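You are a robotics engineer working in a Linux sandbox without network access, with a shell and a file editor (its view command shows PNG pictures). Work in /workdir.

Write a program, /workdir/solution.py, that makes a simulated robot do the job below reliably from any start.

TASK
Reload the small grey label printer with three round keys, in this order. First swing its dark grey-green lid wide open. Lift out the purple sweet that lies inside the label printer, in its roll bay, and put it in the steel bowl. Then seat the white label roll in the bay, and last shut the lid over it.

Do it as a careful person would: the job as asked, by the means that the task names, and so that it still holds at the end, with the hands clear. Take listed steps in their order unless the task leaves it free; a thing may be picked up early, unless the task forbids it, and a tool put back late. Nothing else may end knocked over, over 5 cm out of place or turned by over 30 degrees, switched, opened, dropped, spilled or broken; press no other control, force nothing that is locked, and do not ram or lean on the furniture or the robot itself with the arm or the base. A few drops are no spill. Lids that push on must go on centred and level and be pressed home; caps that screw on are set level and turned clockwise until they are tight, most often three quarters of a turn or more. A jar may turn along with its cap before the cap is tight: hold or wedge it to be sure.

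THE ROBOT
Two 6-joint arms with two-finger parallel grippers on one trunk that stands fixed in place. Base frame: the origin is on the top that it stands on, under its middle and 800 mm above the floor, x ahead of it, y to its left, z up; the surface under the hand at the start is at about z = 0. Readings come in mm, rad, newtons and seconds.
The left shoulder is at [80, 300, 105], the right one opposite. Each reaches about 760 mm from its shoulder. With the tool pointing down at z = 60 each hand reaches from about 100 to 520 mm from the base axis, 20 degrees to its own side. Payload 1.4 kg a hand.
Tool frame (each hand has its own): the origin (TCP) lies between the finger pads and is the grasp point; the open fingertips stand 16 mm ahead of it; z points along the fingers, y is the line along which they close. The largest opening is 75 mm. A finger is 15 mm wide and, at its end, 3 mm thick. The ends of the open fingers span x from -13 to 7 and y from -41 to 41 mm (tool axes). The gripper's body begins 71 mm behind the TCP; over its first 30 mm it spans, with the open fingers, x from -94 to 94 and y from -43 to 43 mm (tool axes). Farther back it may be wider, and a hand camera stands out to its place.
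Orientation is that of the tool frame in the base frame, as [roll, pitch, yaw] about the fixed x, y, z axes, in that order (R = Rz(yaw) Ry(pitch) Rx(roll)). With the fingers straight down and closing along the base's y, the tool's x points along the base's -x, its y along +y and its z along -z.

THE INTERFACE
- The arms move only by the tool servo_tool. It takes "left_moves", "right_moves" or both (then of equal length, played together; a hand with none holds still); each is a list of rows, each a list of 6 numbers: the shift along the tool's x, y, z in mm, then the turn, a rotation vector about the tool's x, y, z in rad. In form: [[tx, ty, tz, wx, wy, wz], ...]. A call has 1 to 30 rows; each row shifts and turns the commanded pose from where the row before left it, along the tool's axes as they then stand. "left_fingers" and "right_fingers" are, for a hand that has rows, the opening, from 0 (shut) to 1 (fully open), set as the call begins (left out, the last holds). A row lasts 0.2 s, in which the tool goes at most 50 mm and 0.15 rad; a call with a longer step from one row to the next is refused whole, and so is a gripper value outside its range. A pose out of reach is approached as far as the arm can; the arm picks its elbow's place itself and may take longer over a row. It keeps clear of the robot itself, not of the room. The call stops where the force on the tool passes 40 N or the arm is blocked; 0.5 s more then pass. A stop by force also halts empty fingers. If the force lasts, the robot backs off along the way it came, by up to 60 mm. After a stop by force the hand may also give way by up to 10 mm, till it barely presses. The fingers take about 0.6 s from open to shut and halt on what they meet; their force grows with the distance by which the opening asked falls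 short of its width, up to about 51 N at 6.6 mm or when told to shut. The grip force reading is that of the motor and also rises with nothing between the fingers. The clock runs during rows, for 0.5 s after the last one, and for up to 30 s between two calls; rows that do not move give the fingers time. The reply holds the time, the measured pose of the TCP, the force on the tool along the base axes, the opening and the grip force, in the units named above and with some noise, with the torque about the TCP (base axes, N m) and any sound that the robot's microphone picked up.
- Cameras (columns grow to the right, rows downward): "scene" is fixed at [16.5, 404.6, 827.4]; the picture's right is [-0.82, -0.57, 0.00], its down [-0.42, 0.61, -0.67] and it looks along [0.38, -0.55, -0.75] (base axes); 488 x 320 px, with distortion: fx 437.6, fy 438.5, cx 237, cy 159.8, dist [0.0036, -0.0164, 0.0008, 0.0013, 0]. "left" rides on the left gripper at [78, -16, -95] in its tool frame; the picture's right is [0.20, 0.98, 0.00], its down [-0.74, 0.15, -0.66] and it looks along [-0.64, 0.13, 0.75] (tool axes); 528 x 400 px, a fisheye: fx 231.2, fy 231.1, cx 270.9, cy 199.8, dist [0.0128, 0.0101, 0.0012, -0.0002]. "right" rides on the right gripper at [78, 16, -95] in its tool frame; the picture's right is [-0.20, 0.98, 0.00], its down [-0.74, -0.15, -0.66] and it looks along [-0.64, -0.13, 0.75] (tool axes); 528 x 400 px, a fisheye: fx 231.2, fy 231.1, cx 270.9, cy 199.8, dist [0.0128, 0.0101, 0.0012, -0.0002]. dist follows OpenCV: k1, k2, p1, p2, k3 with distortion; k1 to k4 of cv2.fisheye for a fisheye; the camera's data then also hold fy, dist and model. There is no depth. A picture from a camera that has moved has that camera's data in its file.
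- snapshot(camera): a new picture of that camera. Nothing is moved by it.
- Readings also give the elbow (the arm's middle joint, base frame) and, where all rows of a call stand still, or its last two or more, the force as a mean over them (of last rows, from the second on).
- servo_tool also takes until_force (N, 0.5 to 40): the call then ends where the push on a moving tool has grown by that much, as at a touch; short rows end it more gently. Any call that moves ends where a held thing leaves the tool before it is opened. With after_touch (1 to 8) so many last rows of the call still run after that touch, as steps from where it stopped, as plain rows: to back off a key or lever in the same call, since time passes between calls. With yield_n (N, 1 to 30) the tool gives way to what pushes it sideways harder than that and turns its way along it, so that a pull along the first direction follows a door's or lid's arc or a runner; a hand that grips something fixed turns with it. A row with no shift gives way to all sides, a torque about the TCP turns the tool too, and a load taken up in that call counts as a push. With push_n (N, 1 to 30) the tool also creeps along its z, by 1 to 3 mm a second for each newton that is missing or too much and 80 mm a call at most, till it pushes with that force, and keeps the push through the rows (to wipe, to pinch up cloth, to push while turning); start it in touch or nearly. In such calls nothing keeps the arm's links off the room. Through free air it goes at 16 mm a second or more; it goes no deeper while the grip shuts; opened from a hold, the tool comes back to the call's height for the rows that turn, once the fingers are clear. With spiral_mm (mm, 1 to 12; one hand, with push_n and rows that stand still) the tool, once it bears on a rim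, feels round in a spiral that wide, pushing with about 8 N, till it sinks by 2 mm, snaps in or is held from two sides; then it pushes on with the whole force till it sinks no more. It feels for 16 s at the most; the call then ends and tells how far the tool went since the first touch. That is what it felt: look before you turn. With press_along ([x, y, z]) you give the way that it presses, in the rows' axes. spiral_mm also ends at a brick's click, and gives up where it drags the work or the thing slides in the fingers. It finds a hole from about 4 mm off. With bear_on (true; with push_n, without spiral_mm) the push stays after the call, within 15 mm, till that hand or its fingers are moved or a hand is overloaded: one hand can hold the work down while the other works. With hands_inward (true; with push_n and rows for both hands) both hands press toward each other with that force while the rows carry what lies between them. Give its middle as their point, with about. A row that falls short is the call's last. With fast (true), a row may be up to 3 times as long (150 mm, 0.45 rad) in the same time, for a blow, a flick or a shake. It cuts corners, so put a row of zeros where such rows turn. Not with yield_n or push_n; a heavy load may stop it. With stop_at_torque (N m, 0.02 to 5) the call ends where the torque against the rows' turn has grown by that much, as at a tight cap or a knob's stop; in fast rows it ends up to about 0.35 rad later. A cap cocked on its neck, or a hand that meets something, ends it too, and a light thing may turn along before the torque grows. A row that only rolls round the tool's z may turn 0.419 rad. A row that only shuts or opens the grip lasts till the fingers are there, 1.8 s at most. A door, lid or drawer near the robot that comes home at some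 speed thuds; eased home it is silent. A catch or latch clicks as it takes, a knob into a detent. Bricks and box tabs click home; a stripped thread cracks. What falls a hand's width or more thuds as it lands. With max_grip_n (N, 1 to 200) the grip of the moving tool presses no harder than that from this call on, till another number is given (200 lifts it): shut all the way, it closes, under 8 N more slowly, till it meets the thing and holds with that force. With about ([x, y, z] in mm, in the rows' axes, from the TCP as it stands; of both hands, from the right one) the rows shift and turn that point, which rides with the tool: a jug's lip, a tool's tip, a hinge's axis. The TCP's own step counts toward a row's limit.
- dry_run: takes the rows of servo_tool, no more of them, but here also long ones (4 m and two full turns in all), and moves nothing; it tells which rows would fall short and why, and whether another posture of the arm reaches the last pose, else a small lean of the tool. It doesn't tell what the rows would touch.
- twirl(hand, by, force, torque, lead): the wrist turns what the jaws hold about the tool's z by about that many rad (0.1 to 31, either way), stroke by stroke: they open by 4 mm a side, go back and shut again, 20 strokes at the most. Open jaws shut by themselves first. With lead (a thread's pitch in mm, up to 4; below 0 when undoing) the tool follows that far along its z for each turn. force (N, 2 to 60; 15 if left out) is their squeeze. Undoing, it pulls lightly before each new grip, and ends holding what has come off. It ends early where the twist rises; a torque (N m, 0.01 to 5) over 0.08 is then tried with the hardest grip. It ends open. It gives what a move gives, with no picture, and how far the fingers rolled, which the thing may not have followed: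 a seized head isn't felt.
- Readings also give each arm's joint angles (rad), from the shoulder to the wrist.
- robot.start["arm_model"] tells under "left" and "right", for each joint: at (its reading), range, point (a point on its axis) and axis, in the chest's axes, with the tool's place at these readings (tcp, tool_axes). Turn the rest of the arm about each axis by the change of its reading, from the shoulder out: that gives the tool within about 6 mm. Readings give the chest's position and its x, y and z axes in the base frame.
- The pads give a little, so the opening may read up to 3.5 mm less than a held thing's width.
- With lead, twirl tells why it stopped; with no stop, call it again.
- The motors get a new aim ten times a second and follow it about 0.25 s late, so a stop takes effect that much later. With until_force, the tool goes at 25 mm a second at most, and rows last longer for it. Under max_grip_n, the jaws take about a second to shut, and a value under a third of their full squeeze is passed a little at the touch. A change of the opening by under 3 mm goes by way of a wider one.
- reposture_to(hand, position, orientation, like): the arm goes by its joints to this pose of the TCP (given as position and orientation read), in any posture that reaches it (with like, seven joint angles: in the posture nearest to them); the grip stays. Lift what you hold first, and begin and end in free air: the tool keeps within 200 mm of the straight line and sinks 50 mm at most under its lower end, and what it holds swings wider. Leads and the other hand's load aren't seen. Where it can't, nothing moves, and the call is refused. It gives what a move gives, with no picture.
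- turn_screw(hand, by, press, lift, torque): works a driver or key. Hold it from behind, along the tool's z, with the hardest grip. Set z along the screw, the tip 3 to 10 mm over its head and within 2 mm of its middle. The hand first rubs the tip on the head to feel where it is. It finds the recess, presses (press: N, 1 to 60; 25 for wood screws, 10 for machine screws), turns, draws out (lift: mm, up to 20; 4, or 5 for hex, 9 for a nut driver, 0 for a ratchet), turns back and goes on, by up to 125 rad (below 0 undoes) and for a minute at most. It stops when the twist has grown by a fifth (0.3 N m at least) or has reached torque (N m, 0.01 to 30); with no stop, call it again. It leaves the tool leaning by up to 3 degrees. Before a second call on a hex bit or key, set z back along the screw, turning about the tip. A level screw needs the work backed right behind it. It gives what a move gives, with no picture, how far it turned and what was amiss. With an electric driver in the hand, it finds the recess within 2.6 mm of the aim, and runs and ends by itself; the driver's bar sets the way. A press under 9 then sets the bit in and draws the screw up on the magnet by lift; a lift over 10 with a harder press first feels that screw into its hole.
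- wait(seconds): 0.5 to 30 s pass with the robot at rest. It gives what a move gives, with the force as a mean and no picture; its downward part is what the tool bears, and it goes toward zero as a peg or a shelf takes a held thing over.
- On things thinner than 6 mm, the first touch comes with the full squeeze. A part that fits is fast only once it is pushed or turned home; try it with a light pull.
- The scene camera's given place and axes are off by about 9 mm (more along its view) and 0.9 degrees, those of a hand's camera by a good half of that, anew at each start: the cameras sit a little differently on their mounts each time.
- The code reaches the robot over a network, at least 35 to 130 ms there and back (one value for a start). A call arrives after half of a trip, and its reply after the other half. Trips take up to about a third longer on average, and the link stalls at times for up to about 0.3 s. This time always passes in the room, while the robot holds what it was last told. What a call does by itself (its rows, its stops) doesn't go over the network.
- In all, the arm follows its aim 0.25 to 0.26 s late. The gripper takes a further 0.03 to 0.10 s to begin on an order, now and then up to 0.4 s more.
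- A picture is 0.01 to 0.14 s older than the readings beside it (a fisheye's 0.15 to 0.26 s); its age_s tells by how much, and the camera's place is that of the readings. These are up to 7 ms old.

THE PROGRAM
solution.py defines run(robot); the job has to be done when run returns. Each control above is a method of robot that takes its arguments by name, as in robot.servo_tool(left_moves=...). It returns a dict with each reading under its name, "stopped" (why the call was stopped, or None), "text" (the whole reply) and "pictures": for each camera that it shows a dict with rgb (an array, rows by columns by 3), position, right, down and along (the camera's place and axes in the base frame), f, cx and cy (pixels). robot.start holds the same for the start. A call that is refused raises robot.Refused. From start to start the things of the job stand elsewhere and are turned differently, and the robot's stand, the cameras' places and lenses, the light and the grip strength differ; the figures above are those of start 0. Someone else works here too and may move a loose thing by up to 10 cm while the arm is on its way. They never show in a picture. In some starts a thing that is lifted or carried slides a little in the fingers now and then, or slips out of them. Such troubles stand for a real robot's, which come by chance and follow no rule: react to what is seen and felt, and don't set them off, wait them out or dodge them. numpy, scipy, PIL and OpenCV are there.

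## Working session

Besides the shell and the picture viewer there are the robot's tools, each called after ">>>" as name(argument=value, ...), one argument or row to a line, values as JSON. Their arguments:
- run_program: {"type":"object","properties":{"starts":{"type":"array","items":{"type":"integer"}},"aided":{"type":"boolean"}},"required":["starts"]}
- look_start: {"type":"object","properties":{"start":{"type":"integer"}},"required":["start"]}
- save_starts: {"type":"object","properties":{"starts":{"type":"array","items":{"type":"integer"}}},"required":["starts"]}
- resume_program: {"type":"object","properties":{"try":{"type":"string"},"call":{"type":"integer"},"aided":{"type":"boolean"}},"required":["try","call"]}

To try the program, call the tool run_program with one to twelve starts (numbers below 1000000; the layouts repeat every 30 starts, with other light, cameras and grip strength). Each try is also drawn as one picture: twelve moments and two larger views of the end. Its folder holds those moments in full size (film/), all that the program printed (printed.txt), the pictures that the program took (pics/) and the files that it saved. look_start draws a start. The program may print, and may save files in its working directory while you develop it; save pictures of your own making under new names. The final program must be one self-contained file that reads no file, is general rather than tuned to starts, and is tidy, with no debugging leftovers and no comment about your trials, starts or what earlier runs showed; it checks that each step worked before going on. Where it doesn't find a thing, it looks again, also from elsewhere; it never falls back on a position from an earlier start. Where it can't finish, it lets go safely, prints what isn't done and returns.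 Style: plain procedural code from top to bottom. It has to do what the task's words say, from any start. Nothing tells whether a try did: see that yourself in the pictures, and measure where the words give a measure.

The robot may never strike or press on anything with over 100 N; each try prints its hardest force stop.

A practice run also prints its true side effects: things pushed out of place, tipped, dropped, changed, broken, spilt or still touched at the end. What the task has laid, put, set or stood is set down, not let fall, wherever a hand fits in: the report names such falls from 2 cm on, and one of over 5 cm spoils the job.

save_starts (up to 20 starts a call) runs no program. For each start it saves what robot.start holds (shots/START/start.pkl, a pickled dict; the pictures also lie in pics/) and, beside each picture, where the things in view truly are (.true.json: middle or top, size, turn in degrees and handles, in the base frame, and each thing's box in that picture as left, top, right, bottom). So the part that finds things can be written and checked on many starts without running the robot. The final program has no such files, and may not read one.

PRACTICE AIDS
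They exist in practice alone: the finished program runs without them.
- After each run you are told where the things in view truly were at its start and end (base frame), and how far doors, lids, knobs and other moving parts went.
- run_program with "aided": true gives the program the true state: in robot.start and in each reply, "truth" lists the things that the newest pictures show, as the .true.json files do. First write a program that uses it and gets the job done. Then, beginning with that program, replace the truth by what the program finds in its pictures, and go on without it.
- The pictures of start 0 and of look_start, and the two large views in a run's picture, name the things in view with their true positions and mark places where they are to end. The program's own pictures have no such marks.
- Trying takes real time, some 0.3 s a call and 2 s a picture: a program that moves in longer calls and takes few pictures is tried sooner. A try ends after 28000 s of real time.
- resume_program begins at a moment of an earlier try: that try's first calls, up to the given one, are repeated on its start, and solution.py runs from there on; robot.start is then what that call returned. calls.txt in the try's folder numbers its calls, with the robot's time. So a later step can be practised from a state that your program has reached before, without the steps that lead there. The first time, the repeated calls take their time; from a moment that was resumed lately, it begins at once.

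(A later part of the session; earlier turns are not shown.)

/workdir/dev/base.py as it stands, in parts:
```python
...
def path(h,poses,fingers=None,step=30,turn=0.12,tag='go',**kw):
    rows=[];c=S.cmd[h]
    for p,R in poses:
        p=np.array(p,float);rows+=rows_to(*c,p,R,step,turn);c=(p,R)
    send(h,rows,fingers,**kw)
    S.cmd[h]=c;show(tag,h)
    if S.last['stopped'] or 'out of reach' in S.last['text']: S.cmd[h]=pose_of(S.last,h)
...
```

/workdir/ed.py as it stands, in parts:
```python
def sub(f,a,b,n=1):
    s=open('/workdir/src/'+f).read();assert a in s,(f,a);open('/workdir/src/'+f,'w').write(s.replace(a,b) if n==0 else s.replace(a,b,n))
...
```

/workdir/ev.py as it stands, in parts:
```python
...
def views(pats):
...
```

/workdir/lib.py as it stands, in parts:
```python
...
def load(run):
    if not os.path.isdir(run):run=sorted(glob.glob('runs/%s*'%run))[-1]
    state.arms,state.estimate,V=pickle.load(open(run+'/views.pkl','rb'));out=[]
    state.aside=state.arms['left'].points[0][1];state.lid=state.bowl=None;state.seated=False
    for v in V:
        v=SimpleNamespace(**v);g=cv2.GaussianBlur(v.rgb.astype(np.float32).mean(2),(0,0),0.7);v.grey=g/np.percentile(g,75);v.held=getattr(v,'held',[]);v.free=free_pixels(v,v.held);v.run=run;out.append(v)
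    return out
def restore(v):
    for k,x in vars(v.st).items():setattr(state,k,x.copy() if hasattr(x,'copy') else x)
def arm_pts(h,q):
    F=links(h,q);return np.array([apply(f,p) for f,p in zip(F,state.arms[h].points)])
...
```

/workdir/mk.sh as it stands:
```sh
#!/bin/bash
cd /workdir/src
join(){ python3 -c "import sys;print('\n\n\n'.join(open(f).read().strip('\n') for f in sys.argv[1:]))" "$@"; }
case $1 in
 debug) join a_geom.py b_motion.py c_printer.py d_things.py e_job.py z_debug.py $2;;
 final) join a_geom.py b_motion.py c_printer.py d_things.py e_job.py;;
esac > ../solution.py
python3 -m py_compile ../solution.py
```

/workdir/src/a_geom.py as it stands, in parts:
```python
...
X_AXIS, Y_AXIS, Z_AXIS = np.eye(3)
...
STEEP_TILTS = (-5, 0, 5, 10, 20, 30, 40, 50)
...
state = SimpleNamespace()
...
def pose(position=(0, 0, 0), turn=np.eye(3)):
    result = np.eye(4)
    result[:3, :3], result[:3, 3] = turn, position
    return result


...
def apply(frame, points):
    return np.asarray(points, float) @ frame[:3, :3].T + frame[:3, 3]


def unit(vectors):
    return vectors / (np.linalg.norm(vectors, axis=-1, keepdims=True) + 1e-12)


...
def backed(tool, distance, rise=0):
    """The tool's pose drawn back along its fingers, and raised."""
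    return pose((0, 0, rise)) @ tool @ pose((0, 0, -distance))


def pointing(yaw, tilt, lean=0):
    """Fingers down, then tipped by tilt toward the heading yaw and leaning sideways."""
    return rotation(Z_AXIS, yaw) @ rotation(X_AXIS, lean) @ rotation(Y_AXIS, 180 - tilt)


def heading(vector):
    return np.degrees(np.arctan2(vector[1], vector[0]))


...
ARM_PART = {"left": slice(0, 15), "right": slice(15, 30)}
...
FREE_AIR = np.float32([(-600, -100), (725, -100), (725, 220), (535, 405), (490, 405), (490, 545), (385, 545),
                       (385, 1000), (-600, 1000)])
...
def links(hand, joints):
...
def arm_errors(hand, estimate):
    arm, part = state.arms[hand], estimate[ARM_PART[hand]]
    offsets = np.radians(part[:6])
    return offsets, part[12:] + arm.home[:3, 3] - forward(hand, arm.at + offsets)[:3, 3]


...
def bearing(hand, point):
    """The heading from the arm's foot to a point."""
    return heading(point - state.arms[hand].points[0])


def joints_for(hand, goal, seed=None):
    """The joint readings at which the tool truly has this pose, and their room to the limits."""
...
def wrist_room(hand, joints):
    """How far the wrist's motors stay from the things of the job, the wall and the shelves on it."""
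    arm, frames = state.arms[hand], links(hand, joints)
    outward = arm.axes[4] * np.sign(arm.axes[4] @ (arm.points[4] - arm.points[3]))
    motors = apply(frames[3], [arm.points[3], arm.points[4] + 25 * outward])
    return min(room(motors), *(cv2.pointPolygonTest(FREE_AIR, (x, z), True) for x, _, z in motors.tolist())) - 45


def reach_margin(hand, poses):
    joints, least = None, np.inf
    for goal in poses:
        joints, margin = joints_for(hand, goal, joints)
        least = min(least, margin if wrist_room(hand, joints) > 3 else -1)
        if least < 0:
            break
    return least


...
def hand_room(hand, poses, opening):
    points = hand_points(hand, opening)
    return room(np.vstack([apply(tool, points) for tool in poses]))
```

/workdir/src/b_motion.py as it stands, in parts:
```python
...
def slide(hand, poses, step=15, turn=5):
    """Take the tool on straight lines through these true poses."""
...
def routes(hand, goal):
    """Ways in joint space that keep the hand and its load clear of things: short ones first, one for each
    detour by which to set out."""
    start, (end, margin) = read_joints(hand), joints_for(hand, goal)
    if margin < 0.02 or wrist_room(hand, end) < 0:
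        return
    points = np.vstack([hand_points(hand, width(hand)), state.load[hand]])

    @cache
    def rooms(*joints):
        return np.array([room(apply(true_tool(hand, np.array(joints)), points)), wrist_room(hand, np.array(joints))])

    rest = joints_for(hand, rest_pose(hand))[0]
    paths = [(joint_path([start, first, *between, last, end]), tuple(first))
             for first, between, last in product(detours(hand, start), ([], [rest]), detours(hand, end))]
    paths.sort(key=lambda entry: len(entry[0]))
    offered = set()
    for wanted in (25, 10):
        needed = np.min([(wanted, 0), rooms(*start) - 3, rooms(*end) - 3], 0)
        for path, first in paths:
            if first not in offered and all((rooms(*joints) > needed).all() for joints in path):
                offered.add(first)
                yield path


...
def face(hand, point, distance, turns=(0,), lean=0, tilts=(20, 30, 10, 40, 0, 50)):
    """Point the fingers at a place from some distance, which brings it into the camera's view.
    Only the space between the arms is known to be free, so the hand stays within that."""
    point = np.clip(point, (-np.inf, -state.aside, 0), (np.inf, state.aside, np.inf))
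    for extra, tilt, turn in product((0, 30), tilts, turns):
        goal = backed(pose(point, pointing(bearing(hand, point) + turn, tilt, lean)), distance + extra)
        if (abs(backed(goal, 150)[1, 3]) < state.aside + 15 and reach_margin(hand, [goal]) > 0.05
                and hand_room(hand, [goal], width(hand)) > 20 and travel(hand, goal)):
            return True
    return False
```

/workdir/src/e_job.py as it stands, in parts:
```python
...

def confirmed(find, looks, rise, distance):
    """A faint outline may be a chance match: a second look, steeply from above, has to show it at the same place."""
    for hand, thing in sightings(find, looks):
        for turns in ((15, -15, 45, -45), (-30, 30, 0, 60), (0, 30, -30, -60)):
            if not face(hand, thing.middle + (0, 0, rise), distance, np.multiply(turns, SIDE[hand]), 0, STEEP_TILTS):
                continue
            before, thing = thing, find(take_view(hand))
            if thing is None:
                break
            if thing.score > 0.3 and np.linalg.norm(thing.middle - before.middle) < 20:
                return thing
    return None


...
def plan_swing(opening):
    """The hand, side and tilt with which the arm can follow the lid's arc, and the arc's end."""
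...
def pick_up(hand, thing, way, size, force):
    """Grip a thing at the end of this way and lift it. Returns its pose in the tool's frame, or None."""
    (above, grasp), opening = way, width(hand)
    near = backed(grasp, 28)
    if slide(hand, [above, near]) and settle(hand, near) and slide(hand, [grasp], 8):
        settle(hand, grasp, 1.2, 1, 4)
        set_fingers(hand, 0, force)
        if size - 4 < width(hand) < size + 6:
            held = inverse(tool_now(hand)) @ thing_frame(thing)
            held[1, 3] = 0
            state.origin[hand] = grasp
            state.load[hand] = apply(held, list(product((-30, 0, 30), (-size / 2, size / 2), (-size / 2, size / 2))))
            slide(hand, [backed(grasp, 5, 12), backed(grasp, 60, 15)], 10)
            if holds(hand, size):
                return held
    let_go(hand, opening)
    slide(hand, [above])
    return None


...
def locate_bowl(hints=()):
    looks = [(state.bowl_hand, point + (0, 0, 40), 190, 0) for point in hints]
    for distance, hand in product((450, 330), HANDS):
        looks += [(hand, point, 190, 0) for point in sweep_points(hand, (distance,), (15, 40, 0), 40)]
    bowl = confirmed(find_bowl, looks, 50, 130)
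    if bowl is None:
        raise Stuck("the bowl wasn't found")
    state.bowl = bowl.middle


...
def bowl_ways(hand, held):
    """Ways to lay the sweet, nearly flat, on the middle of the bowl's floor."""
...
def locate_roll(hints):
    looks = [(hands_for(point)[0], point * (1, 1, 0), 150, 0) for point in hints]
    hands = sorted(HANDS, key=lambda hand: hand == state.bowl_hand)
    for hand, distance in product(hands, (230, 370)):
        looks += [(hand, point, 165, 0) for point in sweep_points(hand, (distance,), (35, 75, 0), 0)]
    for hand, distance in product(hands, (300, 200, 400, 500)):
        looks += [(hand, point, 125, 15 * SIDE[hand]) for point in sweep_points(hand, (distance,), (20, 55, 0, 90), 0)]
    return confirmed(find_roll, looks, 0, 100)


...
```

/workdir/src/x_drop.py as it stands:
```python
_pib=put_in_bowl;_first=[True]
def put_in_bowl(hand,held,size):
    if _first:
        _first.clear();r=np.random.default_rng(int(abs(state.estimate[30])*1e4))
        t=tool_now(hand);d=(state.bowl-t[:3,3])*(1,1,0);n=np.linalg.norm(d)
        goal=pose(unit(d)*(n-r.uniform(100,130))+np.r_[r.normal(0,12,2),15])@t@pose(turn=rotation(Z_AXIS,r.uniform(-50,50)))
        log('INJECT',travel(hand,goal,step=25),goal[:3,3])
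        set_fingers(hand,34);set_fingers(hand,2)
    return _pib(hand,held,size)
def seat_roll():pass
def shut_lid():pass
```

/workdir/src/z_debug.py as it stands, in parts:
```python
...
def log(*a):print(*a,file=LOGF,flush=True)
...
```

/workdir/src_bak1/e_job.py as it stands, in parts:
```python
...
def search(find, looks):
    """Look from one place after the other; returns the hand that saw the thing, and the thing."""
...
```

```bash
cd /workdir && cat > t20.py <<'E'
from lib import *
np.set_printoptions(precision=2)
for run,goalp,z in (('036_start3016',(486.3,157.2,164.3),(50,-1,-87)),('022_start130',(484.5,256.2,166.),(49,10,-87))):
    V=load(run)
    v=V[19] if '3016' in run else V[4]
    restore(v);hand='left'
    z=unit(np.array(z,float));yaw=heading(z);tilt=np.degrees(np.arccos(-z[2]))
    goal=pose(goalp,pointing(yaw,tilt))
    q,m=joints_for(hand,goal);print(run,q,m,wrist_room(hand,q))
    print(arm_pts(hand,q).round())
    print(arm_pts(hand,q+arm_errors(hand,state.estimate)[0]).round(), arm_errors(hand,state.estimate))
    print('start',v.joints,arm_pts(hand,v.joints).round(),wrist_room(hand,v.joints))
    a=state.arms[hand];print(a.points.round(),a.axes)
E
python3 t20.py; sed -n 1,45p runs/022_start130/log.txt | cut -c1-200
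```

```text
036_start3016 [0.34 0.49 1.09 1.14 1.74 0.29] 0.3921680739027913 8.0484619140625
[[ 60. 300.  64.]
 [ 79. 293. 105.]
 [196. 251. 338.]
 [428. 169. 394.]
 [490. 147. 342.]
 [471. 160. 294.]]
[[ 60. 300.  64.]
 [ 79. 293. 105.]
 [203. 250. 334.]
 [435. 169. 390.]
 [501. 146. 344.]
 [486. 158. 295.]] (array([-0.01,  0.03, -0.03, -0.09, -0.02, -0.02]), array([-27.05,   0.26,   5.18]))
start [ 0.38  0.02  1.71  0.81  1.56 -0.01] [[ 60. 300.  64.]
 [ 79. 293. 105.]
 [ 84. 291. 369.]
 [317. 197. 389.]
 [386. 170. 350.]
 [375. 174. 299.]] 48.708852481663754
[[ 60. 300.  64.]
 [ 80. 300. 105.]
 [191. 299. 345.]
 [442. 298. 373.]
 [481. 298. 299.]
 [441. 298. 264.]] [[ 0.  0. -1.]
 [ 0.  1.  0.]
 [ 0.  1.  0.]
 [ 0.  1.  0.]
 [ 1. -0. -0.]
 [ 0.  0.  1.]]
022_start130 [0.14 0.38 1.26 1.07 1.75 0.26] 0.4625710980524753 8.60992431640625
[[ 60. 300.  64.]
 [ 80. 297. 105.]
 [177. 284. 350.]
 [423. 249. 392.]
 [489. 240. 341.]
 [469. 249. 293.]]
[[ 60. 300.  64.]
 [ 80. 297. 105.]
 [180. 283. 349.]
 [426. 249. 395.]
 [495. 239. 348.]
 [478. 248. 299.]] (array([ 0.  ,  0.01, -0.03, -0.06, -0.01,  0.04]), array([-19.79,   3.21,   2.44]))
start [ 0.26  0.09  1.48  1.12  1.58 -0.04] [[ 60. 300.  64.]
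 [ 79. 295. 105.]
 [103. 289. 368.]
 [340. 226. 427.]
 [405. 208. 377.]
 [385. 214. 328.]] 20.495542099327267
[[ 60. 300.  64.]
 [ 80. 300. 105.]
 [191. 300. 345.]
 [442. 298. 373.]
 [481. 298. 299.]
 [442. 298. 264.]] [[ 0.  0. -1.]
 [ 0.  1.  0.]
 [ 0.  1.  0.]
 [ 0.  1.  0.]
 [ 1. -0. -0.]
 [ 0.  0.  1.]]
travel left P[330.  285.2 200. ] z[ 37.   0. -93.] -> True t2.4 e[-1.1 -1.  -1.4 -0.   0.3 -0.2] F[2. 1. 2.] w74.8/0  
travel right P[ 330.  -284.8  200. ] z[ 37.   0. -93.] -> True t4.7 e[-1.1  0.6 -0.8  0.2  0.2  0.1] F[ 2. -0.  3.] w75.1/0  
travel left P[269.3  50.8 210.2] z[ 22. -26. -94.] -> True t7.7 e[ 0.6 -1.  -1.9 -0.1 -0.   0.3] F[ 2. -1.  2.] w74.8/0  
  view 0 left ['run', 'survey', 'find_printer'] t 7.7 lid true -0.0
see_printer -> True 0.99 n156 lid -0.0 (0.99 n78) [266.5   9.6 228.2] (1.0s)
travel left P[250.9  34.9 196.1] z[ 20. -28. -94.] -> True t10.4 e[-0.6 -0.7 -0.7  0.1  0.2  0.4] F[-1.  3. -4.] w74.8/0  
  view 1 left ['run', 'survey', 'calibrate'] t 10.4 lid true -0.0
see_printer -> True 1.00 n163 lid -0.1 (1.00 n79) [267.1   9.6 229. ] 
travel left P[303.7  77.4 170.8] z[-25. -65. -72.] -> True t14.5 e[-0.4  0.2 -0.9  0.5 -0.   0. ] F[-2.  1. -1.] w74.8/0  
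  view 2 left ['run', 'survey', 'calibrate'] t 14.5 lid true -0.0
see_printer -> True 0.88 n174 lid -0.3 (0.85 n55) [266.8   9.3 230.4] 
travel left P[194.8  -1.2 170.8] z[ 69.   4. -72.] -> True t20.5 e[-0.6 -1.2 -0.   0.2  0.3 -0.2] F[ 1. -3.  1.] w74.8/0  
  view 3 left ['run', 'survey', 'calibrate'] t 20.5 lid true -0.0
see_printer -> True 0.99 n185 lid 0.1 (1.00 n58) [266.6   8.4 230. ] 
travel left P[402.9 208.3 204.5] z[ 48. -13. -87.] -> True t25.1 e[-3.2  0.  -2.2  0.3  0.4  0.4] F[ 2. -1.  0.] w74.8/0  
  view 4 left ['locate_bowl', 'confirmed', 'sightings'] t 25.1 lid true -0.0
find_bowl -> middle=[548.2 269.    3.4] s0.37 TRUE [545.6 266.5  40. ] 177.0 (2.7s)
travel left P[484.5 256.2 166. ] z[ 49.  10. -87.] -> False t31.2 e[0. 0. 0. 0. 0. 0.] F[-2.  0.  0.] w74.8/0 ['the left forearm leant on something, up to 29 N', 'stopped in row 10 (left hand): the ar
travel left P[486.6 289.8 166. ] z[ 47. -16. -87.] -> True t33.6 e[ 1.3  0.2  0.5  0.1 -0.3  0.5] F[3. 0. 2.] w74.8/0 ['the left forearm leant on something, up to 17 N'] 
  view 5 left ['survey', 'locate_bowl', 'confirmed'] t 33.6 lid true -0.0
find_bowl -> middle=[540.8 273.    3.6] s0.44 TRUE [545.6 266.5  40. ] 177.0 (2.6s)
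travel left P[330.  285.2 200. ] z[ 37.   0. -93.] -> True t39.5 e[ 2.3  0.6 -0.3 -0.1 -0.6 -0.3] F[1. 2. 2.] w74.8/0 ['the left forearm leant on something, up to 7 N'] 
travel right P[251.5 -30.1 196.1] z[ 20.  28. -94.] -> True t42.7 e[-2.9  0.6  0.4  0.   0.1 -0. ] F[2. 3. 3.] w75.1/0  
  view 6 right ['run', 'survey', 'calibrate'] t 42.7 lid true -0.0
see_printer -> True 0.99 n230 lid 0.1 (1.00 n77) [269.8   8.  230.5] 
travel right P[197.8   5.8 170.8] z[ 69.  -4. -72.] -> True t46.9 e[-2.4  1.1 -0.1  0.2  0.5  0.2] F[-1. -3. -2.] w75.1/0  
  view 7 right ['run', 'survey', 'calibrate'] t 46.9 lid true -0.0
see_printer -> True 0.94 n227 lid -0.0 (1.00 n73) [267.8   8.4 230.1] 
travel right P[304.9 -72.2 170.8] z[-26.  65. -72.] -> True t53.4 e[-1.4  0.5 -0.6 -0.4 -0.1 -0.1] F[-3. -2. -2.] w75.1/0  
  view 8 right ['run', 'survey', 'calibrate'] t 53.4 lid true -0.0
see_printer -> True 0.92 n177 lid 0.3 (0.90 n80) [266.1   9.3 229.7] 
plan_swing -> ('right', 1, 67, 103)  (2.5s)
set_fingers right 30 -> True t57.6 e[-2.2  0.8 -1.7 -0.   0.4 -0.2] F[ 3. -0.  2.] w30.1/0  
travel right P[251.  -29.3 196.1] z[ 20.  28. -94.] -> True t60.9 e[-2.2  0.2 -0.8 -0.1  0.7  0.4] F[-0. -1. -2.] w30.1/0  
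  view 9 right ['reach_fin', 'check_lid', 'look_at_printer'] t 60.9 lid true -0.0
see_printer -> True 0.99 n213 lid 0.1 (1.00 n72) [266.    9.5 229.8] 
travel right P[230.5 -35.2 122. ] z[ 59.  70. -39.] -> True t65.9 e[-2.2  0.1 -0.6 -0.2  0.1  0.5] F[1. 1. 1.] w30.1/0  
slide right [2 P[249.7 -11.9 115.6] z[ 59.  70. -39.]] -> True t67.3 e[-3.5 -0.9 -1.5 -0.   0.5 -0.2] F[-4. -2. -1.] w30.1/0  
slide right [1 P[249.7 -11.9 115.6] z[ 59.  70. -39.]] -> True t68.2 e[-0.8 -0.1  0.1  0.   0.5 -0.1] F[-2. -1. -1.] w30.1/0  
settle right P[249.7 -11.9 115.6] z[ 59.  70. -39.] -> True t68.2 e[-0.8 -0.1  0.1  0.   0.5 -0.1] F[-2. -1. -1.] w30.1/0  
slide right [1 P[265.9   7.2 110.6] z[ 59.  70. -39.]] 8 -> True t69.6 e[ 0.6 -0.1 -0.6  0.3  0.3 -0.1] F[-3. -2. -0.] w30.1/0  
settle right P[265.9   7.2 110.6] z[ 59.  70. -39.] 1.5 1 4 -> True t69.6 e[ 0.6 -0.1 -0.6  0.3  0.3 -0.1] F[-3. -2. -0.] w30.1/0  
set_fingers right 0 30 -> True t72.5 e[ 0.1  1.5 -0.1  0.8  0.4  0.2] F[-2. -1.  2.] w5.7/32  
slide right [27 P[384.3 -93.  191. ] z[30. 95.  9.]] -> True t78.6 e[0.7 2.  1.2 0.4 0.7 0.3] F[-3. -1.  3.] w5.7/33  
set_fingers right 30 -> True t80.2 e[0.5 2.2 1.6 0.4 0.8 0.4] F[-1.  1. -0.] w29.7/0  
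```

View /workdir/runs/036_start3016/film/10_191s.png

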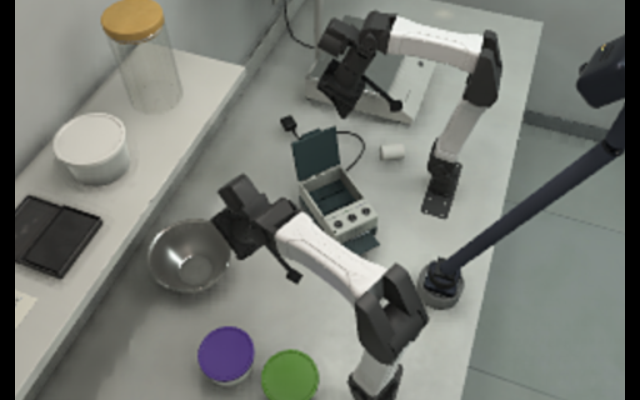

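```bash
cd /workdir && cat > t21.py <<'E'
from lib import *
rows=[]
for run in sorted(glob.glob('runs/0[123]*')):
    if not os.path.exists(run+'/views.pkl') or run<'runs/015':continue
    try:state.arms,state.estimate,V=pickle.load(open(run+'/views.pkl','rb'))
    except Exception as e:continue
    state.lid=state.bowl=None
    txt=open(run+'/log.txt').read()
    for v in V:
        h=v['hand'];q=v['joints'];arm=state.arms[h];F=links(h,q)
        outward=arm.axes[4]*np.sign(arm.axes[4]@(arm.points[4]-arm.points[3]))
        m=apply(F[3],[arm.points[3],arm.points[4]+25*outward,arm.points[4]+50*outward])
        r=[cv2.pointPolygonTest(FREE_AIR,(x,z),True)-45 for x,_,z in m.tolist()]
        if min(r[:2])<25:rows.append((min(r[:2]),run[5:],v['n'],h,v['by'][-2:],np.round(r),m.round().tolist(),'leant' in txt))
for r in sorted(rows,key=lambda r:r[0])[:45]:print(*r[1:])
print(len(rows))
E
python3 t21.py; grep -c "leant" runs/0[23]*/printed.txt runs/0[23]*/calls.txt | grep -v ":0"
```

```text
035_start3027 18 left ['run', 'move_sweet'] [ -0.  -3. -26.] [[474.0, 131.0, 363.0], [558.0, 97.0, 324.0], [579.0, 88.0, 335.0]] False
035_start3027 5 left ['locate_bowl', 'confirmed'] [ 57.   2. -14.] [[388.0, 131.0, 396.0], [470.0, 88.0, 362.0], [489.0, 78.0, 374.0]] False
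023_start146 18 left ['run', 'move_sweet'] [ 20.   3. -21.] [[469.0, 305.0, 344.0], [562.0, 306.0, 312.0], [584.0, 306.0, 324.0]] False
024_start120 5 left ['locate_bowl', 'confirmed'] [36.  4. -5.] [[409.0, 128.0, 403.0], [487.0, 89.0, 356.0], [508.0, 79.0, 365.0]] False
023_start147 5 left ['locate_bowl', 'confirmed'] [ 59.   4. -13.] [[387.0, 130.0, 395.0], [469.0, 88.0, 361.0], [488.0, 78.0, 373.0]] False
023_start136 13 left ['move_sweet', 'put_in_bowl'] [ 4. 13. -8.] [[473.0, 130.0, 359.0], [551.0, 98.0, 309.0], [573.0, 89.0, 317.0]] False
016_start107 5 left ['locate_bowl', 'confirmed'] [ 24.   4. -11.] [[421.0, 210.0, 404.0], [505.0, 189.0, 356.0], [528.0, 183.0, 365.0]] False
016_start94 15 left ['move_sweet', 'put_in_bowl'] [  5.   4. -18.] [[472.0, 123.0, 358.0], [554.0, 88.0, 318.0], [575.0, 79.0, 328.0]] False
021_start135 13 left ['move_sweet', 'put_in_bowl'] [ 14.   5. -18.] [[463.0, 198.0, 352.0], [552.0, 175.0, 318.0], [573.0, 170.0, 330.0]] False
016_start90 5 left ['locate_bowl', 'confirmed'] [37.  5. -4.] [[408.0, 127.0, 401.0], [486.0, 89.0, 355.0], [507.0, 78.0, 364.0]] False
023_start148 5 left ['locate_bowl', 'confirmed'] [26.  5. -3.] [[419.0, 122.0, 401.0], [497.0, 84.0, 355.0], [518.0, 74.0, 363.0]] False
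017_start90 5 left ['locate_bowl', 'confirmed'] [35.  6. -3.] [[410.0, 127.0, 401.0], [487.0, 89.0, 355.0], [508.0, 79.0, 363.0]] False
023_start137 5 left ['locate_bowl', 'confirmed'] [26.  6. -8.] [[419.0, 209.0, 402.0], [502.0, 188.0, 354.0], [525.0, 182.0, 363.0]] False
035_start3027 17 left ['put_in_bowl', 'put_in_bowl'] [  6.   7. -15.] [[464.0, 126.0, 362.0], [546.0, 90.0, 322.0], [567.0, 82.0, 332.0]] False
023_start143 13 left ['move_sweet', 'put_in_bowl'] [ 15.   6. -18.] [[466.0, 197.0, 350.0], [555.0, 174.0, 315.0], [576.0, 169.0, 327.0]] False
021_start135 5 left ['locate_bowl', 'confirmed'] [  6.   7. -13.] [[439.0, 127.0, 400.0], [516.0, 92.0, 350.0], [538.0, 82.0, 358.0]] False
035_start3024 19 left ['locate_bowl', 'confirmed'] [37.  6. -3.] [[408.0, 98.0, 404.0], [482.0, 55.0, 355.0], [503.0, 44.0, 363.0]] False
022_start130 5 left ['locate_bowl', 'confirmed'] [ 20.   6. -17.] [[426.0, 300.0, 392.0], [516.0, 301.0, 352.0], [538.0, 301.0, 363.0]] True
023_start138 5 left ['locate_bowl', 'confirmed'] [56.  6. -6.] [[390.0, 246.0, 393.0], [479.0, 232.0, 355.0], [501.0, 228.0, 366.0]] False
024_start121 5 left ['locate_bowl', 'confirmed'] [ 74.   7. -14.] [[372.0, 200.0, 396.0], [460.0, 172.0, 363.0], [480.0, 166.0, 375.0]] False
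021_start135 14 left ['run', 'move_sweet'] [ 17.   7. -17.] [[465.0, 192.0, 348.0], [554.0, 168.0, 314.0], [576.0, 162.0, 326.0]] False
023_start136 14 left ['run', 'move_sweet'] [  7.  11. -10.] [[479.0, 126.0, 354.0], [558.0, 93.0, 305.0], [580.0, 84.0, 313.0]] False
035_start3024 16 left ['locate_sweet', 'sightings'] [52.  7. -5.] [[393.0, 163.0, 402.0], [474.0, 130.0, 356.0], [495.0, 121.0, 365.0]] False
016_start94 5 left ['locate_bowl', 'confirmed'] [16.  7. -5.] [[429.0, 92.0, 403.0], [503.0, 51.0, 353.0], [524.0, 39.0, 361.0]] False
020_start108 5 left ['locate_bowl', 'confirmed'] [52.  7. -4.] [[394.0, 247.0, 391.0], [484.0, 233.0, 353.0], [506.0, 230.0, 364.0]] False
035_start3027 14 left ['locate_bowl', 'confirmed'] [40.  7. -3.] [[405.0, 71.0, 404.0], [476.0, 24.0, 355.0], [496.0, 11.0, 363.0]] False
015_start78 5 left ['locate_bowl', 'confirmed'] [52.  7. -4.] [[394.0, 244.0, 392.0], [483.0, 229.0, 353.0], [506.0, 226.0, 364.0]] False
022_start142 5 left ['locate_bowl', 'confirmed'] [20.  7. -8.] [[425.0, 173.0, 402.0], [505.0, 145.0, 353.0], [527.0, 137.0, 361.0]] False
023_start146 17 left ['move_sweet', 'put_in_bowl'] [ 21.   7. -17.] [[457.0, 303.0, 348.0], [550.0, 304.0, 317.0], [572.0, 304.0, 330.0]] False
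017_start94 5 left ['locate_bowl', 'confirmed'] [14.  8. -6.] [[431.0, 91.0, 403.0], [505.0, 49.0, 352.0], [525.0, 38.0, 360.0]] False
036_start3027 18 left ['run', 'move_sweet'] [ 32.   8. -17.] [[457.0, 203.0, 335.0], [550.0, 180.0, 317.0], [569.0, 175.0, 332.0]] False
024_start153 14 left ['move_sweet', 'put_in_bowl'] [ 21.   8. -16.] [[439.0, 228.0, 363.0], [531.0, 210.0, 335.0], [552.0, 206.0, 349.0]] False
036_start3027 5 left ['locate_bowl', 'confirmed'] [42.  8. -3.] [[403.0, 73.0, 404.0], [473.0, 26.0, 355.0], [493.0, 13.0, 363.0]] False
035_start3024 21 left ['locate_sweet', 'sightings'] [53.  8. -4.] [[392.0, 164.0, 401.0], [472.0, 131.0, 355.0], [494.0, 123.0, 364.0]] False
021_start127 14 left ['run', 'move_sweet'] [ 12.   8. -15.] [[468.0, 205.0, 352.0], [555.0, 184.0, 312.0], [577.0, 179.0, 322.0]] False
022_start131 24 left ['run', 'move_sweet'] [ 31.   8. -16.] [[459.0, 307.0, 336.0], [554.0, 309.0, 312.0], [574.0, 310.0, 326.0]] False
016_start91 13 left ['move_sweet', 'put_in_bowl'] [ 12.   9. -14.] [[457.0, 239.0, 359.0], [546.0, 226.0, 320.0], [568.0, 222.0, 330.0]] False
022_start132 13 left ['move_sweet', 'put_in_bowl'] [ 9. 19. -3.] [[457.0, 199.0, 362.0], [539.0, 179.0, 312.0], [562.0, 173.0, 320.0]] False
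017_start94 14 left ['move_sweet', 'put_in_bowl'] [ 18.   9. -14.] [[459.0, 160.0, 350.0], [546.0, 130.0, 318.0], [567.0, 122.0, 331.0]] False
036_start3016 15 left ['locate_bowl', 'confirmed'] [48.  9. -2.] [[398.0, 135.0, 393.0], [478.0, 96.0, 352.0], [499.0, 86.0, 362.0]] True
022_start126 5 left ['locate_bowl', 'confirmed'] [ 79.  10. -11.] [[372.0, 254.0, 368.0], [469.0, 240.0, 355.0], [487.0, 237.0, 371.0]] False
022_start142 13 left ['move_sweet', 'put_in_bowl'] [ 15.  10. -14.] [[457.0, 245.0, 355.0], [546.0, 233.0, 318.0], [569.0, 230.0, 329.0]] False
021_start127 13 left ['move_sweet', 'put_in_bowl'] [ 14.  10. -13.] [[464.0, 211.0, 353.0], [551.0, 192.0, 313.0], [573.0, 187.0, 323.0]] False
024_start120 14 left ['move_sweet', 'put_in_bowl'] [ 15.  10. -13.] [[450.0, 194.0, 360.0], [538.0, 170.0, 325.0], [560.0, 165.0, 337.0]] False
016_start106 13 left ['move_sweet', 'put_in_bowl'] [10. 19. -2.] [[462.0, 131.0, 358.0], [541.0, 98.0, 310.0], [563.0, 89.0, 318.0]] False
167
```

```bash
cd /workdir && cat > t21.py <<'E'
from lib import *
rows=[]
def mot(h,q):
    arm=state.arms[h];F=links(h,q)
    outward=arm.axes[4]*np.sign(arm.axes[4]@(arm.points[4]-arm.points[3]))
    return apply(F[3],[arm.points[3],arm.points[4]+25*outward,arm.points[4]+50*outward])
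def add(run,n,h,q,tag):
    d,s=arm_errors(h,state.estimate)
    out=[]
    for m in (mot(h,q),mot(h,q+d),mot(h,q+d)+s):
        out.append([cv2.pointPolygonTest(FREE_AIR,(x,z),True)-45 for x,_,z in m.tolist()])
    out=np.array(out)
    if out[0,:2].min()<25 and h=='left':rows.append((out,run[5:],n,tag,np.degrees(d).round(1),mot(h,q+d)[2].round()))
for run in sorted(glob.glob('runs/0[123]*')):
    if not os.path.exists(run+'/views.pkl') or run<'runs/015':continue
    try:state.arms,state.estimate,V=pickle.load(open(run+'/views.pkl','rb'))
    except Exception as e:continue
    state.lid=state.bowl=None
    for v in V:add(run,v['n'],v['hand'],v['joints'],v['by'][-1]+(' TOUCH' if '022_start130' in run and v['n']==5 else ''))
    if '036_start3016' in run:add(run,-1,'left',np.array([0.34,0.49,1.09,1.14,1.74,0.29]),'TOUCH')
    if '022_start130' in run:add(run,-1,'left',np.array([0.14,0.38,1.26,1.07,1.75,0.26]),'TOUCH')
for k in (1,2):
  print('hyp',k)
  for r in sorted(rows,key=lambda r:r[0][k,1])[:16]:print(r[0].round().astype(int).tolist(),*r[1:])
print([ (r[0].round().astype(int).tolist(),*r[1:]) for r in rows if 'TOUCH' in r[3]])
E
python3 t21.py
```

```text
hyp 1
[[20, 6, -17], [17, -4, -28], [36, -3, -16]] 022_start130 5 confirmed TOUCH [ 0.1  0.8 -1.7 -3.1 -0.4  2.2] [543. 299. 373.]
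[[18, 5, -15], [12, -3, -26], [38, -4, -16]] 036_start3016 -1 TOUCH [-0.4  1.6 -1.5 -5.1 -0.9 -1. ] [543. 133. 371.]
[[0, -3, -26], [2, -2, -25], [2, -2, -24]] 035_start3027 18 move_sweet [ 0.1  0.7 -0.7  0.1 -0.6 -0.8] [581.  87. 332.]
[[23, 7, -15], [20, -2, -25], [39, -4, -16]] 022_start130 -1 TOUCH [ 0.1  0.8 -1.7 -3.1 -0.4  2.2] [539. 232. 374.]
[[56, 6, -6], [55, 2, -11], [64, 3, -13]] 023_start138 5 confirmed [ 0.   0.3 -0.5 -2.  -1.3 -0.5] [503. 228. 371.]
[[78, 15, -9], [78, 2, -21], [81, 29, 8]] 023_start136 4 sightings [-0.3  1.9 -1.6 -5.4 -0.9 -1.4] [466. 200. 405.]
[[57, 2, -14], [55, 3, -12], [57, 3, -13]] 035_start3027 5 confirmed [ 0.1  0.7 -0.7  0.1 -0.6 -0.8] [492.  76. 372.]
[[15, 6, -18], [19, 3, -21], [20, 10, -14]] 023_start143 13 put_in_bowl [-0.1  1.2 -0.6 -3.  -1.1  0.2] [582. 168. 326.]
[[78, 15, -9], [76, 3, -19], [82, 29, 8]] 035_start3016 4 sightings [-0.5  1.6 -1.6 -5.  -0.9 -1.1] [464. 202. 408.]
[[78, 15, -9], [77, 3, -19], [82, 29, 8]] 036_start3016 4 sightings [-0.4  1.6 -1.5 -5.1 -0.9 -1. ] [464. 202. 407.]
[[52, 7, -4], [51, 3, -9], [60, 2, -11]] 015_start78 5 confirmed [ 0.   0.3 -0.4 -2.2 -1.1 -1.2] [508. 225. 369.]
[[20, 3, -21], [24, 3, -21], [22, 5, -19]] 023_start146 18 move_sweet [ 0.6  0.8  0.  -1.8  0.6  1.8] [587. 301. 321.]
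[[52, 7, -4], [50, 3, -9], [60, 3, -11]] 020_start108 5 confirmed [ 0.1  0.5 -0.7 -2.1 -1.4 -0.8] [509. 228. 369.]
[[48, 9, -2], [41, 4, -9], [67, 7, -13]] 036_start3016 15 confirmed [-0.4  1.6 -1.5 -5.1 -0.9 -1. ] [508.  85. 369.]
[[77, 16, -8], [77, 4, -18], [81, 30, 9]] 016_start106 4 sightings [-0.3  1.6 -1.3 -5.5 -1.  -1.2] [463. 201. 408.]
[[48, 10, -1], [41, 4, -9], [67, 7, -12]] 035_start3016 15 confirmed [-0.5  1.6 -1.6 -5.  -0.9 -1.1] [508.  85. 369.]
hyp 2
[[18, 5, -15], [12, -3, -26], [38, -4, -16]] 036_start3016 -1 TOUCH [-0.4  1.6 -1.5 -5.1 -0.9 -1. ] [543. 133. 371.]
[[23, 7, -15], [20, -2, -25], [39, -4, -16]] 022_start130 -1 TOUCH [ 0.1  0.8 -1.7 -3.1 -0.4  2.2] [539. 232. 374.]
[[20, 6, -17], [17, -4, -28], [36, -3, -16]] 022_start130 5 confirmed TOUCH [ 0.1  0.8 -1.7 -3.1 -0.4  2.2] [543. 299. 373.]
[[0, -3, -26], [2, -2, -25], [2, -2, -24]] 035_start3027 18 move_sweet [ 0.1  0.7 -0.7  0.1 -0.6 -0.8] [581.  87. 332.]
[[52, 7, -4], [51, 3, -9], [60, 2, -11]] 015_start78 5 confirmed [ 0.   0.3 -0.4 -2.2 -1.1 -1.2] [508. 225. 369.]
[[52, 7, -4], [50, 3, -9], [60, 3, -11]] 020_start108 5 confirmed [ 0.1  0.5 -0.7 -2.1 -1.4 -0.8] [509. 228. 369.]
[[56, 6, -6], [55, 2, -11], [64, 3, -13]] 023_start138 5 confirmed [ 0.   0.3 -0.5 -2.  -1.3 -0.5] [503. 228. 371.]
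[[57, 2, -14], [55, 3, -12], [57, 3, -13]] 035_start3027 5 confirmed [ 0.1  0.7 -0.7  0.1 -0.6 -0.8] [492.  76. 372.]
[[21, 8, -16], [23, 20, -3], [9, 3, -20]] 024_start153 14 put_in_bowl [ 0.5  0.7  0.2  5.4 -0.6  2.6] [552. 202. 330.]
[[59, 4, -13], [57, 6, -10], [58, 4, -12]] 023_start147 5 confirmed [ 0.   0.4  0.1 -0.3 -0.6 -0.6] [490.  77. 370.]
[[20, 3, -21], [24, 3, -21], [22, 5, -19]] 023_start146 18 move_sweet [ 0.6  0.8  0.  -1.8  0.6  1.8] [587. 301. 321.]
[[5, 4, -18], [8, 6, -16], [6, 6, -16]] 016_start94 15 put_in_bowl [ 0.4  0.4  0.  -0.5  0.5  4.1] [575.  74. 326.]
[[46, 10, -1], [38, 7, -5], [65, 6, -12]] 023_start136 5 confirmed [-0.3  1.9 -1.6 -5.4 -0.9 -1.4] [512.  84. 365.]
[[14, 5, -18], [17, 7, -17], [16, 7, -17]] 021_start135 13 put_in_bowl [ 0.5  0.5 -0.  -0.7  0.6 -1.6] [575. 165. 327.]
[[48, 9, -2], [41, 4, -9], [67, 7, -13]] 036_start3016 15 confirmed [-0.4  1.6 -1.5 -5.1 -0.9 -1. ] [508.  85. 369.]
[[74, 7, -14], [71, 6, -13], [70, 7, -12]] 024_start121 5 confirmed [ 0.5  0.8 -1.3  1.6  0.9  1.8] [482. 161. 374.]
[([[20, 6, -17], [17, -4, -28], [36, -3, -16]], '022_start130', 5, 'confirmed TOUCH', array([ 0.1,  0.8, -1.7, -3.1, -0.4,  2.2]), array([543., 299., 373.])), ([[23, 7, -15], [20, -2, -25], [39, -4, -16]], '022_start130', -1, 'TOUCH', array([ 0.1,  0.8, -1.7, -3.1, -0.4,  2.2]), array([539., 232., 374.])), ([[18, 5, -15], [12, -3, -26], [38, -4, -16]], '036_start3016', -1, 'TOUCH', array([-0.4,  1.6, -1.5, -5.1, -0.9, -1. ]), array([543., 133., 371.]))]
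```

```bash
cd /workdir && rm -rf src_bak6 && cp -r src src_bak6 && cat ed.py && cat > e1.py <<'E'
from ed import *
sub('a_geom.py','''    arm, frames = state.arms[hand], links(hand, joints)
    outward''','''    arm, frames = state.arms[hand], links(hand, joints + np.radians(state.estimate[ARM_PART[hand]][:6]))
    outward''')
sub('a_geom.py','''def reach_margin(hand, poses):''','''def reach_margin(hand, poses, clearance=6):''')
sub('a_geom.py','''wrist_room(hand, joints) > 3 else''','''wrist_room(hand, joints) > clearance else''')
sub('b_motion.py','''reach_margin(hand, [goal]) > 0.05''','''reach_margin(hand, [goal], 15) > 0.05''')
sub('b_motion.py','''np.min([(wanted, 0), rooms''','''np.min([(wanted, 5), rooms''')
sub('e_job.py','''            slide(hand, [backed(grasp, 5, 12), backed(grasp, 60, 15)], 10)
            if holds''','''            if not slide(hand, [backed(grasp, 5, 12), backed(grasp, 60, 15)], 10):
                slide(hand, [above], 10)
            if holds''')
E
python3 e1.py
cat > t22.py <<'E'
from lib import *
import json
from multiprocessing import Pool
runs=[r for r in sorted(glob.glob('runs/02[1234]*')) if os.path.exists(r+'/views.pkl')]
def one(run):
    V=load(run);est=state.estimate.copy()
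    vs=[v for v in V if 'put_in_bowl' in v.by]
    if not vs:return None
    v=vs[0];restore(v);hand=v.hand
    txt=open(run+'/log.txt').read()
    import re
    m=re.search(r'pick_up -> P\[([^\]]*)\] z\[([^\]]*)\]',txt)
    p=np.array(m.group(1).split(),float);z=unit(np.array(m.group(2).split(),float))
    held=pose(p,np.c_[unit(np.cross(Y_AXIS,z)),np.cross(z,unit(np.cross(Y_AXIS,z))),z])
    state.reply={hand+'_gripper_width':24}
    b0=state.bowl.copy();res=[]
    for d in [(0,0),(40,0),(70,0),(95,0),(60,70)]:
        state.bowl=b0+(*d,0)
        ok=[c for c,w in sorted(bowl_ways(hand,held),key=lambda x:x[0]) if hand_room(hand,w,24)>1 and reach_margin(hand,w)>0.04]
        lk=[(extra,tilt) for extra,tilt in product((0,30),STEEP_TILTS) for goal in [backed(pose(state.bowl+(0,0,50),pointing(bearing(hand,state.bowl)+15,tilt)),130+extra)] if reach_margin(hand,[goal],15)>.05 and hand_room(hand,[goal],75)>20]
        res.append('%d:%d/%s/%s'%(state.bowl[0],len(ok),'%.1f'%ok[0] if ok else '-',lk[0][1] if lk else '-'))
    return run[5:],b0.round()[:2],np.round(state.estimate[3]),res
with Pool(6) as p:
    for r in p.map(one,runs):
        if r:print(*r)
E
nproc; time python3 t22.py
```

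```text
def sub(f,a,b,n=1):
    s=open('/workdir/src/'+f).read();assert a in s,(f,a);open('/workdir/src/'+f,'w').write(s.replace(a,b) if n==0 else s.replace(a,b,n))
def between(f,a,b,new):
    s=open('/workdir/src/'+f).read();i=s.index(a);j=s.index(b,i) if b else len(s);open('/workdir/src/'+f,'w').write(s[:i]+new+s[j:])
2
021_start122 [438. 301.] -1.0 ['438:35/0.0/30', '478:35/0.0/30', '508:35/0.0/40', '533:31/0.0/40', '498:35/0.0/40']
021_start123 [552. 217.] 5.0 ['552:30/0.0/40', '592:22/1.2/40', '622:14/3.8/40', '647:9/5.0/50', '612:18/2.5/40']
021_start125 [549. 250.] -1.0 ['548:29/0.0/40', '588:19/2.5/40', '618:11/3.8/50', '643:6/5.0/50', '608:13/3.8/50']
021_start127 [544. 186.] -1.0 ['544:25/1.0/40', '584:15/3.5/40', '614:8/5.0/50', '639:3/6.2/50', '604:11/3.8/50']
021_start134 [421. 258.] 2.0 ['421:35/0.0/20', '461:35/0.0/30', '491:35/0.0/30', '516:35/0.0/40', '481:35/0.0/30']
021_start135 [563. 167.] -0.0 ['562:27/0.0/40', '602:17/2.5/40', '632:9/4.8/50', '657:5/6.0/50', '622:11/3.8/50']
022_start126 [587. 289.] 3.0 ['587:24/1.2/40', '627:14/3.8/40', '657:8/5.0/50', '682:3/6.2/50', '647:11/3.8/50']
022_start128 [516. 125.] -2.0 ['516:29/0.0/40', '556:22/1.2/40', '586:13/3.5/40', '611:7/5.0/50', '576:17/2.5/40']
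022_start130 [541. 273.] -3.0 ['540:26/0.0/40', '580:17/2.5/50', '610:9/5.0/50', '635:4/5.0/50', '600:11/3.8/50']
022_start131 [575. 304.] -1.0 ['574:18/2.5/40', '614:8/5.0/50', '644:3/6.2/50', '669:0/-/50', '634:4/6.2/50']
022_start132 [509. 196.] -3.0 ['508:32/0.0/40', '548:24/1.2/40', '578:16/2.5/40', '603:11/3.8/40', '568:19/2.5/40']
022_start140 [436. 200.] 1.0 ['436:35/0.0/20', '476:35/0.0/30', '506:34/0.0/40', '531:29/0.0/40', '496:35/0.0/30']
022_start141 [552. 239.] 2.0 ['552:32/0.0/40', '592:21/1.2/40', '622:14/3.8/40', '647:9/5.0/50', '612:18/2.5/40']
022_start142 [548. 234.] 1.0 ['548:27/0.0/40', '588:16/2.5/40', '618:9/5.0/50', '643:4/6.2/50', '608:13/3.8/50']
023_start136 [519. 101.] -5.0 ['519:30/0.0/40', '559:20/2.2/40', '589:11/3.8/40', '614:7/5.0/50', '579:15/2.5/40']
023_start137 [526. 268.] 2.0 ['526:34/0.0/40', '566:26/0.0/40', '596:18/2.5/50', '621:13/3.8/50', '586:21/1.2/50']
023_start138 [527. 266.] -2.0 ['527:33/0.0/40', '567:23/1.2/40', '597:16/2.5/40', '622:10/3.8/50', '587:18/2.5/40']
023_start143 [565. 174.] -3.0 ['564:18/2.5/40', '604:9/4.8/40', '634:3/6.2/50', '659:0/-/50', '624:6/5.0/50']
023_start144 [509. 119.] 1.0 ['509:34/0.0/30', '549:26/0.0/40', '579:17/2.5/40', '604:11/3.8/40', '569:22/1.2/40']
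023_start145 [442. 201.] 1.0 ['442:35/0.0/20', '482:35/0.0/30', '512:33/0.0/40', '537:29/0.0/40', '502:35/0.0/30']
023_start146 [575. 231.] -2.0 ['575:19/2.5/40', '615:9/5.0/50', '645:3/6.2/50', '670:0/-/50', '635:4/5.0/50']
023_start147 [527.  96.] -0.0 ['526:29/0.0/40', '566:21/1.2/40', '596:13/3.5/40', '621:7/5.0/50', '586:17/2.5/40']
023_start148 [544. 169.] 2.0 ['544:29/0.0/40', '584:18/2.5/40', '614:12/3.8/40', '639:7/5.0/50', '604:14/3.8/40']
023_start149 [441. 253.] -2.0 ['440:35/0.0/30', '480:35/0.0/30', '510:32/0.0/40', '535:28/0.0/40', '500:33/0.0/40']
024_start120 [542. 162.] 2.0 ['542:29/0.0/40', '582:18/2.5/40', '612:12/3.8/40', '637:7/5.0/50', '602:14/3.8/40']
024_start121 [532. 189.] 2.0 ['531:29/0.0/40', '571:20/2.2/40', '601:12/3.8/50', '626:7/5.0/50', '591:15/2.5/50']
024_start153 [552. 216.] 5.0 ['551:30/0.0/40', '591:21/1.2/40', '621:14/3.8/50', '646:8/5.0/50', '611:17/2.5/50']
real	0m55.022s
user	1m44.123s
sys	0m1.408s
```

```bash
cd /workdir && cat > t23.py <<'E'
import glob,re,numpy as np,collections
D=collections.defaultdict(list)
for f in sorted(glob.glob('runs/0[23]*/log.txt')):
    L=open(f).read().split('\n')
    for i,l in enumerate(L):
        if l.startswith('find_bowl') and 'view' in L[i-1] and L[i-2].startswith('travel'):
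            z=re.search(r'z\[([^]]*)\]',L[i-2]).group(1).split();tilt=int(round(np.degrees(np.arccos(-float(z[2])/100))/10)*10)
            kind=re.findall(r"'(\w+)'",L[i-1])[-1];m=re.search(r' s(0\.\d+)',l)
            D[kind,tilt].append(float(m.group(1)) if m else 0)
for k in sorted(D):print(k,len(D[k]),np.sort(D[k])[:14],np.median(D[k]))
E
python3 t23.py
```

```text
('confirmed', 20) 13 [0.44 0.44 0.44 0.45 0.45 0.45 0.45 0.46 0.47 0.47 0.47 0.48 0.49] 0.45
('confirmed', 30) 26 [0.32 0.35 0.35 0.36 0.37 0.38 0.39 0.39 0.4  0.4  0.41 0.41 0.41 0.42] 0.415
('confirmed', 40) 19 [0.32 0.33 0.33 0.34 0.34 0.35 0.35 0.35 0.36 0.37 0.37 0.37 0.38 0.38] 0.37
('sightings', 20) 7 [0.   0.   0.31 0.4  0.48 0.5  0.52] 0.4
('sightings', 30) 47 [0.   0.   0.   0.3  0.31 0.31 0.33 0.33 0.35 0.36 0.37 0.37 0.38 0.38] 0.41
('sightings', 40) 8 [0.32 0.33 0.33 0.35 0.35 0.35 0.36 0.38] 0.35
```

```bash
cd /workdir && cat > e2.py <<'E'
from ed import *
sub('e_job.py','def confirmed(find, looks, rise, distance):','def confirmed(find, looks, rise, distance, least_score):')
sub('e_job.py','thing.score > 0.3 and','thing.score > least_score and')
sub('e_job.py','confirmed(find_bowl, looks, 50, 130)','confirmed(find_bowl, looks, 50, 130, 0.25)')
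sub('e_job.py','confirmed(find_roll, looks, 0, 100)','confirmed(find_roll, looks, 0, 100, 0.3)')
E
python3 e2.py; cat > t24.py <<'E'
from lib import *
from multiprocessing import Pool
import re
runs=[r for r in sorted(glob.glob('runs/02[1234]*')) if os.path.exists(r+'/views.pkl')]
def one(run):
    V=load(run);v=[v for v in V if v.st.bowl is not None and v.st.lid<5 and 'reach_fin' in v.by]
    if not v:return
    restore(v[0]);a=plan_swing(True)
    state.lid=103;b=plan_swing(False)
    txt=open(run+'/log.txt').read()
    return run[5:],a,b,re.findall(r'plan_swing -> (\(.*?\))',txt)[::2]
with Pool(2) as p:
    for r in p.map(one,runs):
        if r:print(*r)
E
time python3 t24.py; ./mk.sh debug x_drop.py
```

```text
021_start122 ('right', 1, 61, 103) ('right', 1, 61, 0) ["('right', 1, 61, 103)"]
021_start123 ('right', 1, 67, 103) ('right', 1, 67, 0) ["('right', 1, 67, 103)"]
021_start125 ('right', 1, 69, 103) ('right', 1, 69, 0) ["('right', 1, 69, 103)"]
021_start127 ('right', 1, 65, 103) ('right', 1, 65, 0) ["('right', 1, 65, 103)"]
021_start134 ('right', 1, 71, 103) ('right', 1, 71, 0) ["('right', 1, 71, 103)"]
021_start135 ('right', 1, 65, 103) ('right', 1, 65, 0) ["('right', 1, 65, 103)"]
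022_start126 ('right', 1, 67, 103) ('right', 1, 67, 0) ["('right', 1, 67, 103)"]
022_start128 ('right', 1, 73, 103) ('right', 1, 73, 0) ["('right', 1, 73, 103)"]
022_start130 ('right', 1, 67, 103) ('right', 1, 67, 0) ["('right', 1, 67, 103)"]
022_start131 ('right', 1, 67, 103) ('right', 1, 67, 0) ["('right', 1, 67, 103)"]
022_start132 ('right', 1, 69, 103) ('right', 1, 69, 0) ["('right', 1, 69, 103)"]
022_start140 ('right', 1, 69, 103) ('right', 1, 69, 0) ["('right', 1, 69, 103)"]
022_start141 ('right', 1, 61, 103) ('right', 1, 61, 0) ["('right', 1, 61, 103)"]
022_start142 ('right', 1, 67, 103) ('right', 1, 67, 0) ["('right', 1, 67, 103)"]
023_start136 ('right', 1, 77, 103) ('right', 1, 77, 0) ["('right', 1, 77, 103)"]
023_start137 ('right', 1, 65, 103) ('right', 1, 65, 0) ["('right', 1, 65, 103)"]
023_start138 ('right', 1, 69, 103) ('right', 1, 69, 0) ["('right', 1, 69, 103)"]
023_start143 ('right', 1, 73, 103) ('right', 1, 73, 0) ["('right', 1, 73, 103)"]
023_start144 ('right', 1, 65, 103) ('right', 1, 65, 0) ["('right', 1, 65, 103)"]
023_start145 ('right', 1, 71, 103) ('right', 1, 71, 0) ["('right', 1, 71, 103)"]
023_start146 ('right', 1, 67, 103) ('right', 1, 67, 0) ["('right', 1, 67, 103)"]
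023_start147 ('right', 1, 67, 103) ('right', 1, 67, 0) ["('right', 1, 67, 103)"]
023_start148 ('right', 1, 67, 103) ('right', 1, 67, 0) ["('right', 1, 67, 103)"]
023_start149 ('right', 1, 61, 103) ('right', 1, 61, 0) ["('right', 1, 61, 103)"]
024_start120 ('right', 1, 61, 103) ('right', 1, 61, 0) ["('right', 1, 61, 103)", "('right', 1, 67, 0)"]
024_start121 ('right', 1, 75, 103) ('right', 1, 75, 0) ["('right', 1, 75, 103)"]
024_start153 ('right', 1, 73, 103) ('right', 1, 73, 0) ["('right', 1, 73, 103)", "('right', 1, 65, 0)"]
real	1m17.551s
user	2m18.589s
sys	0m1.209s
```

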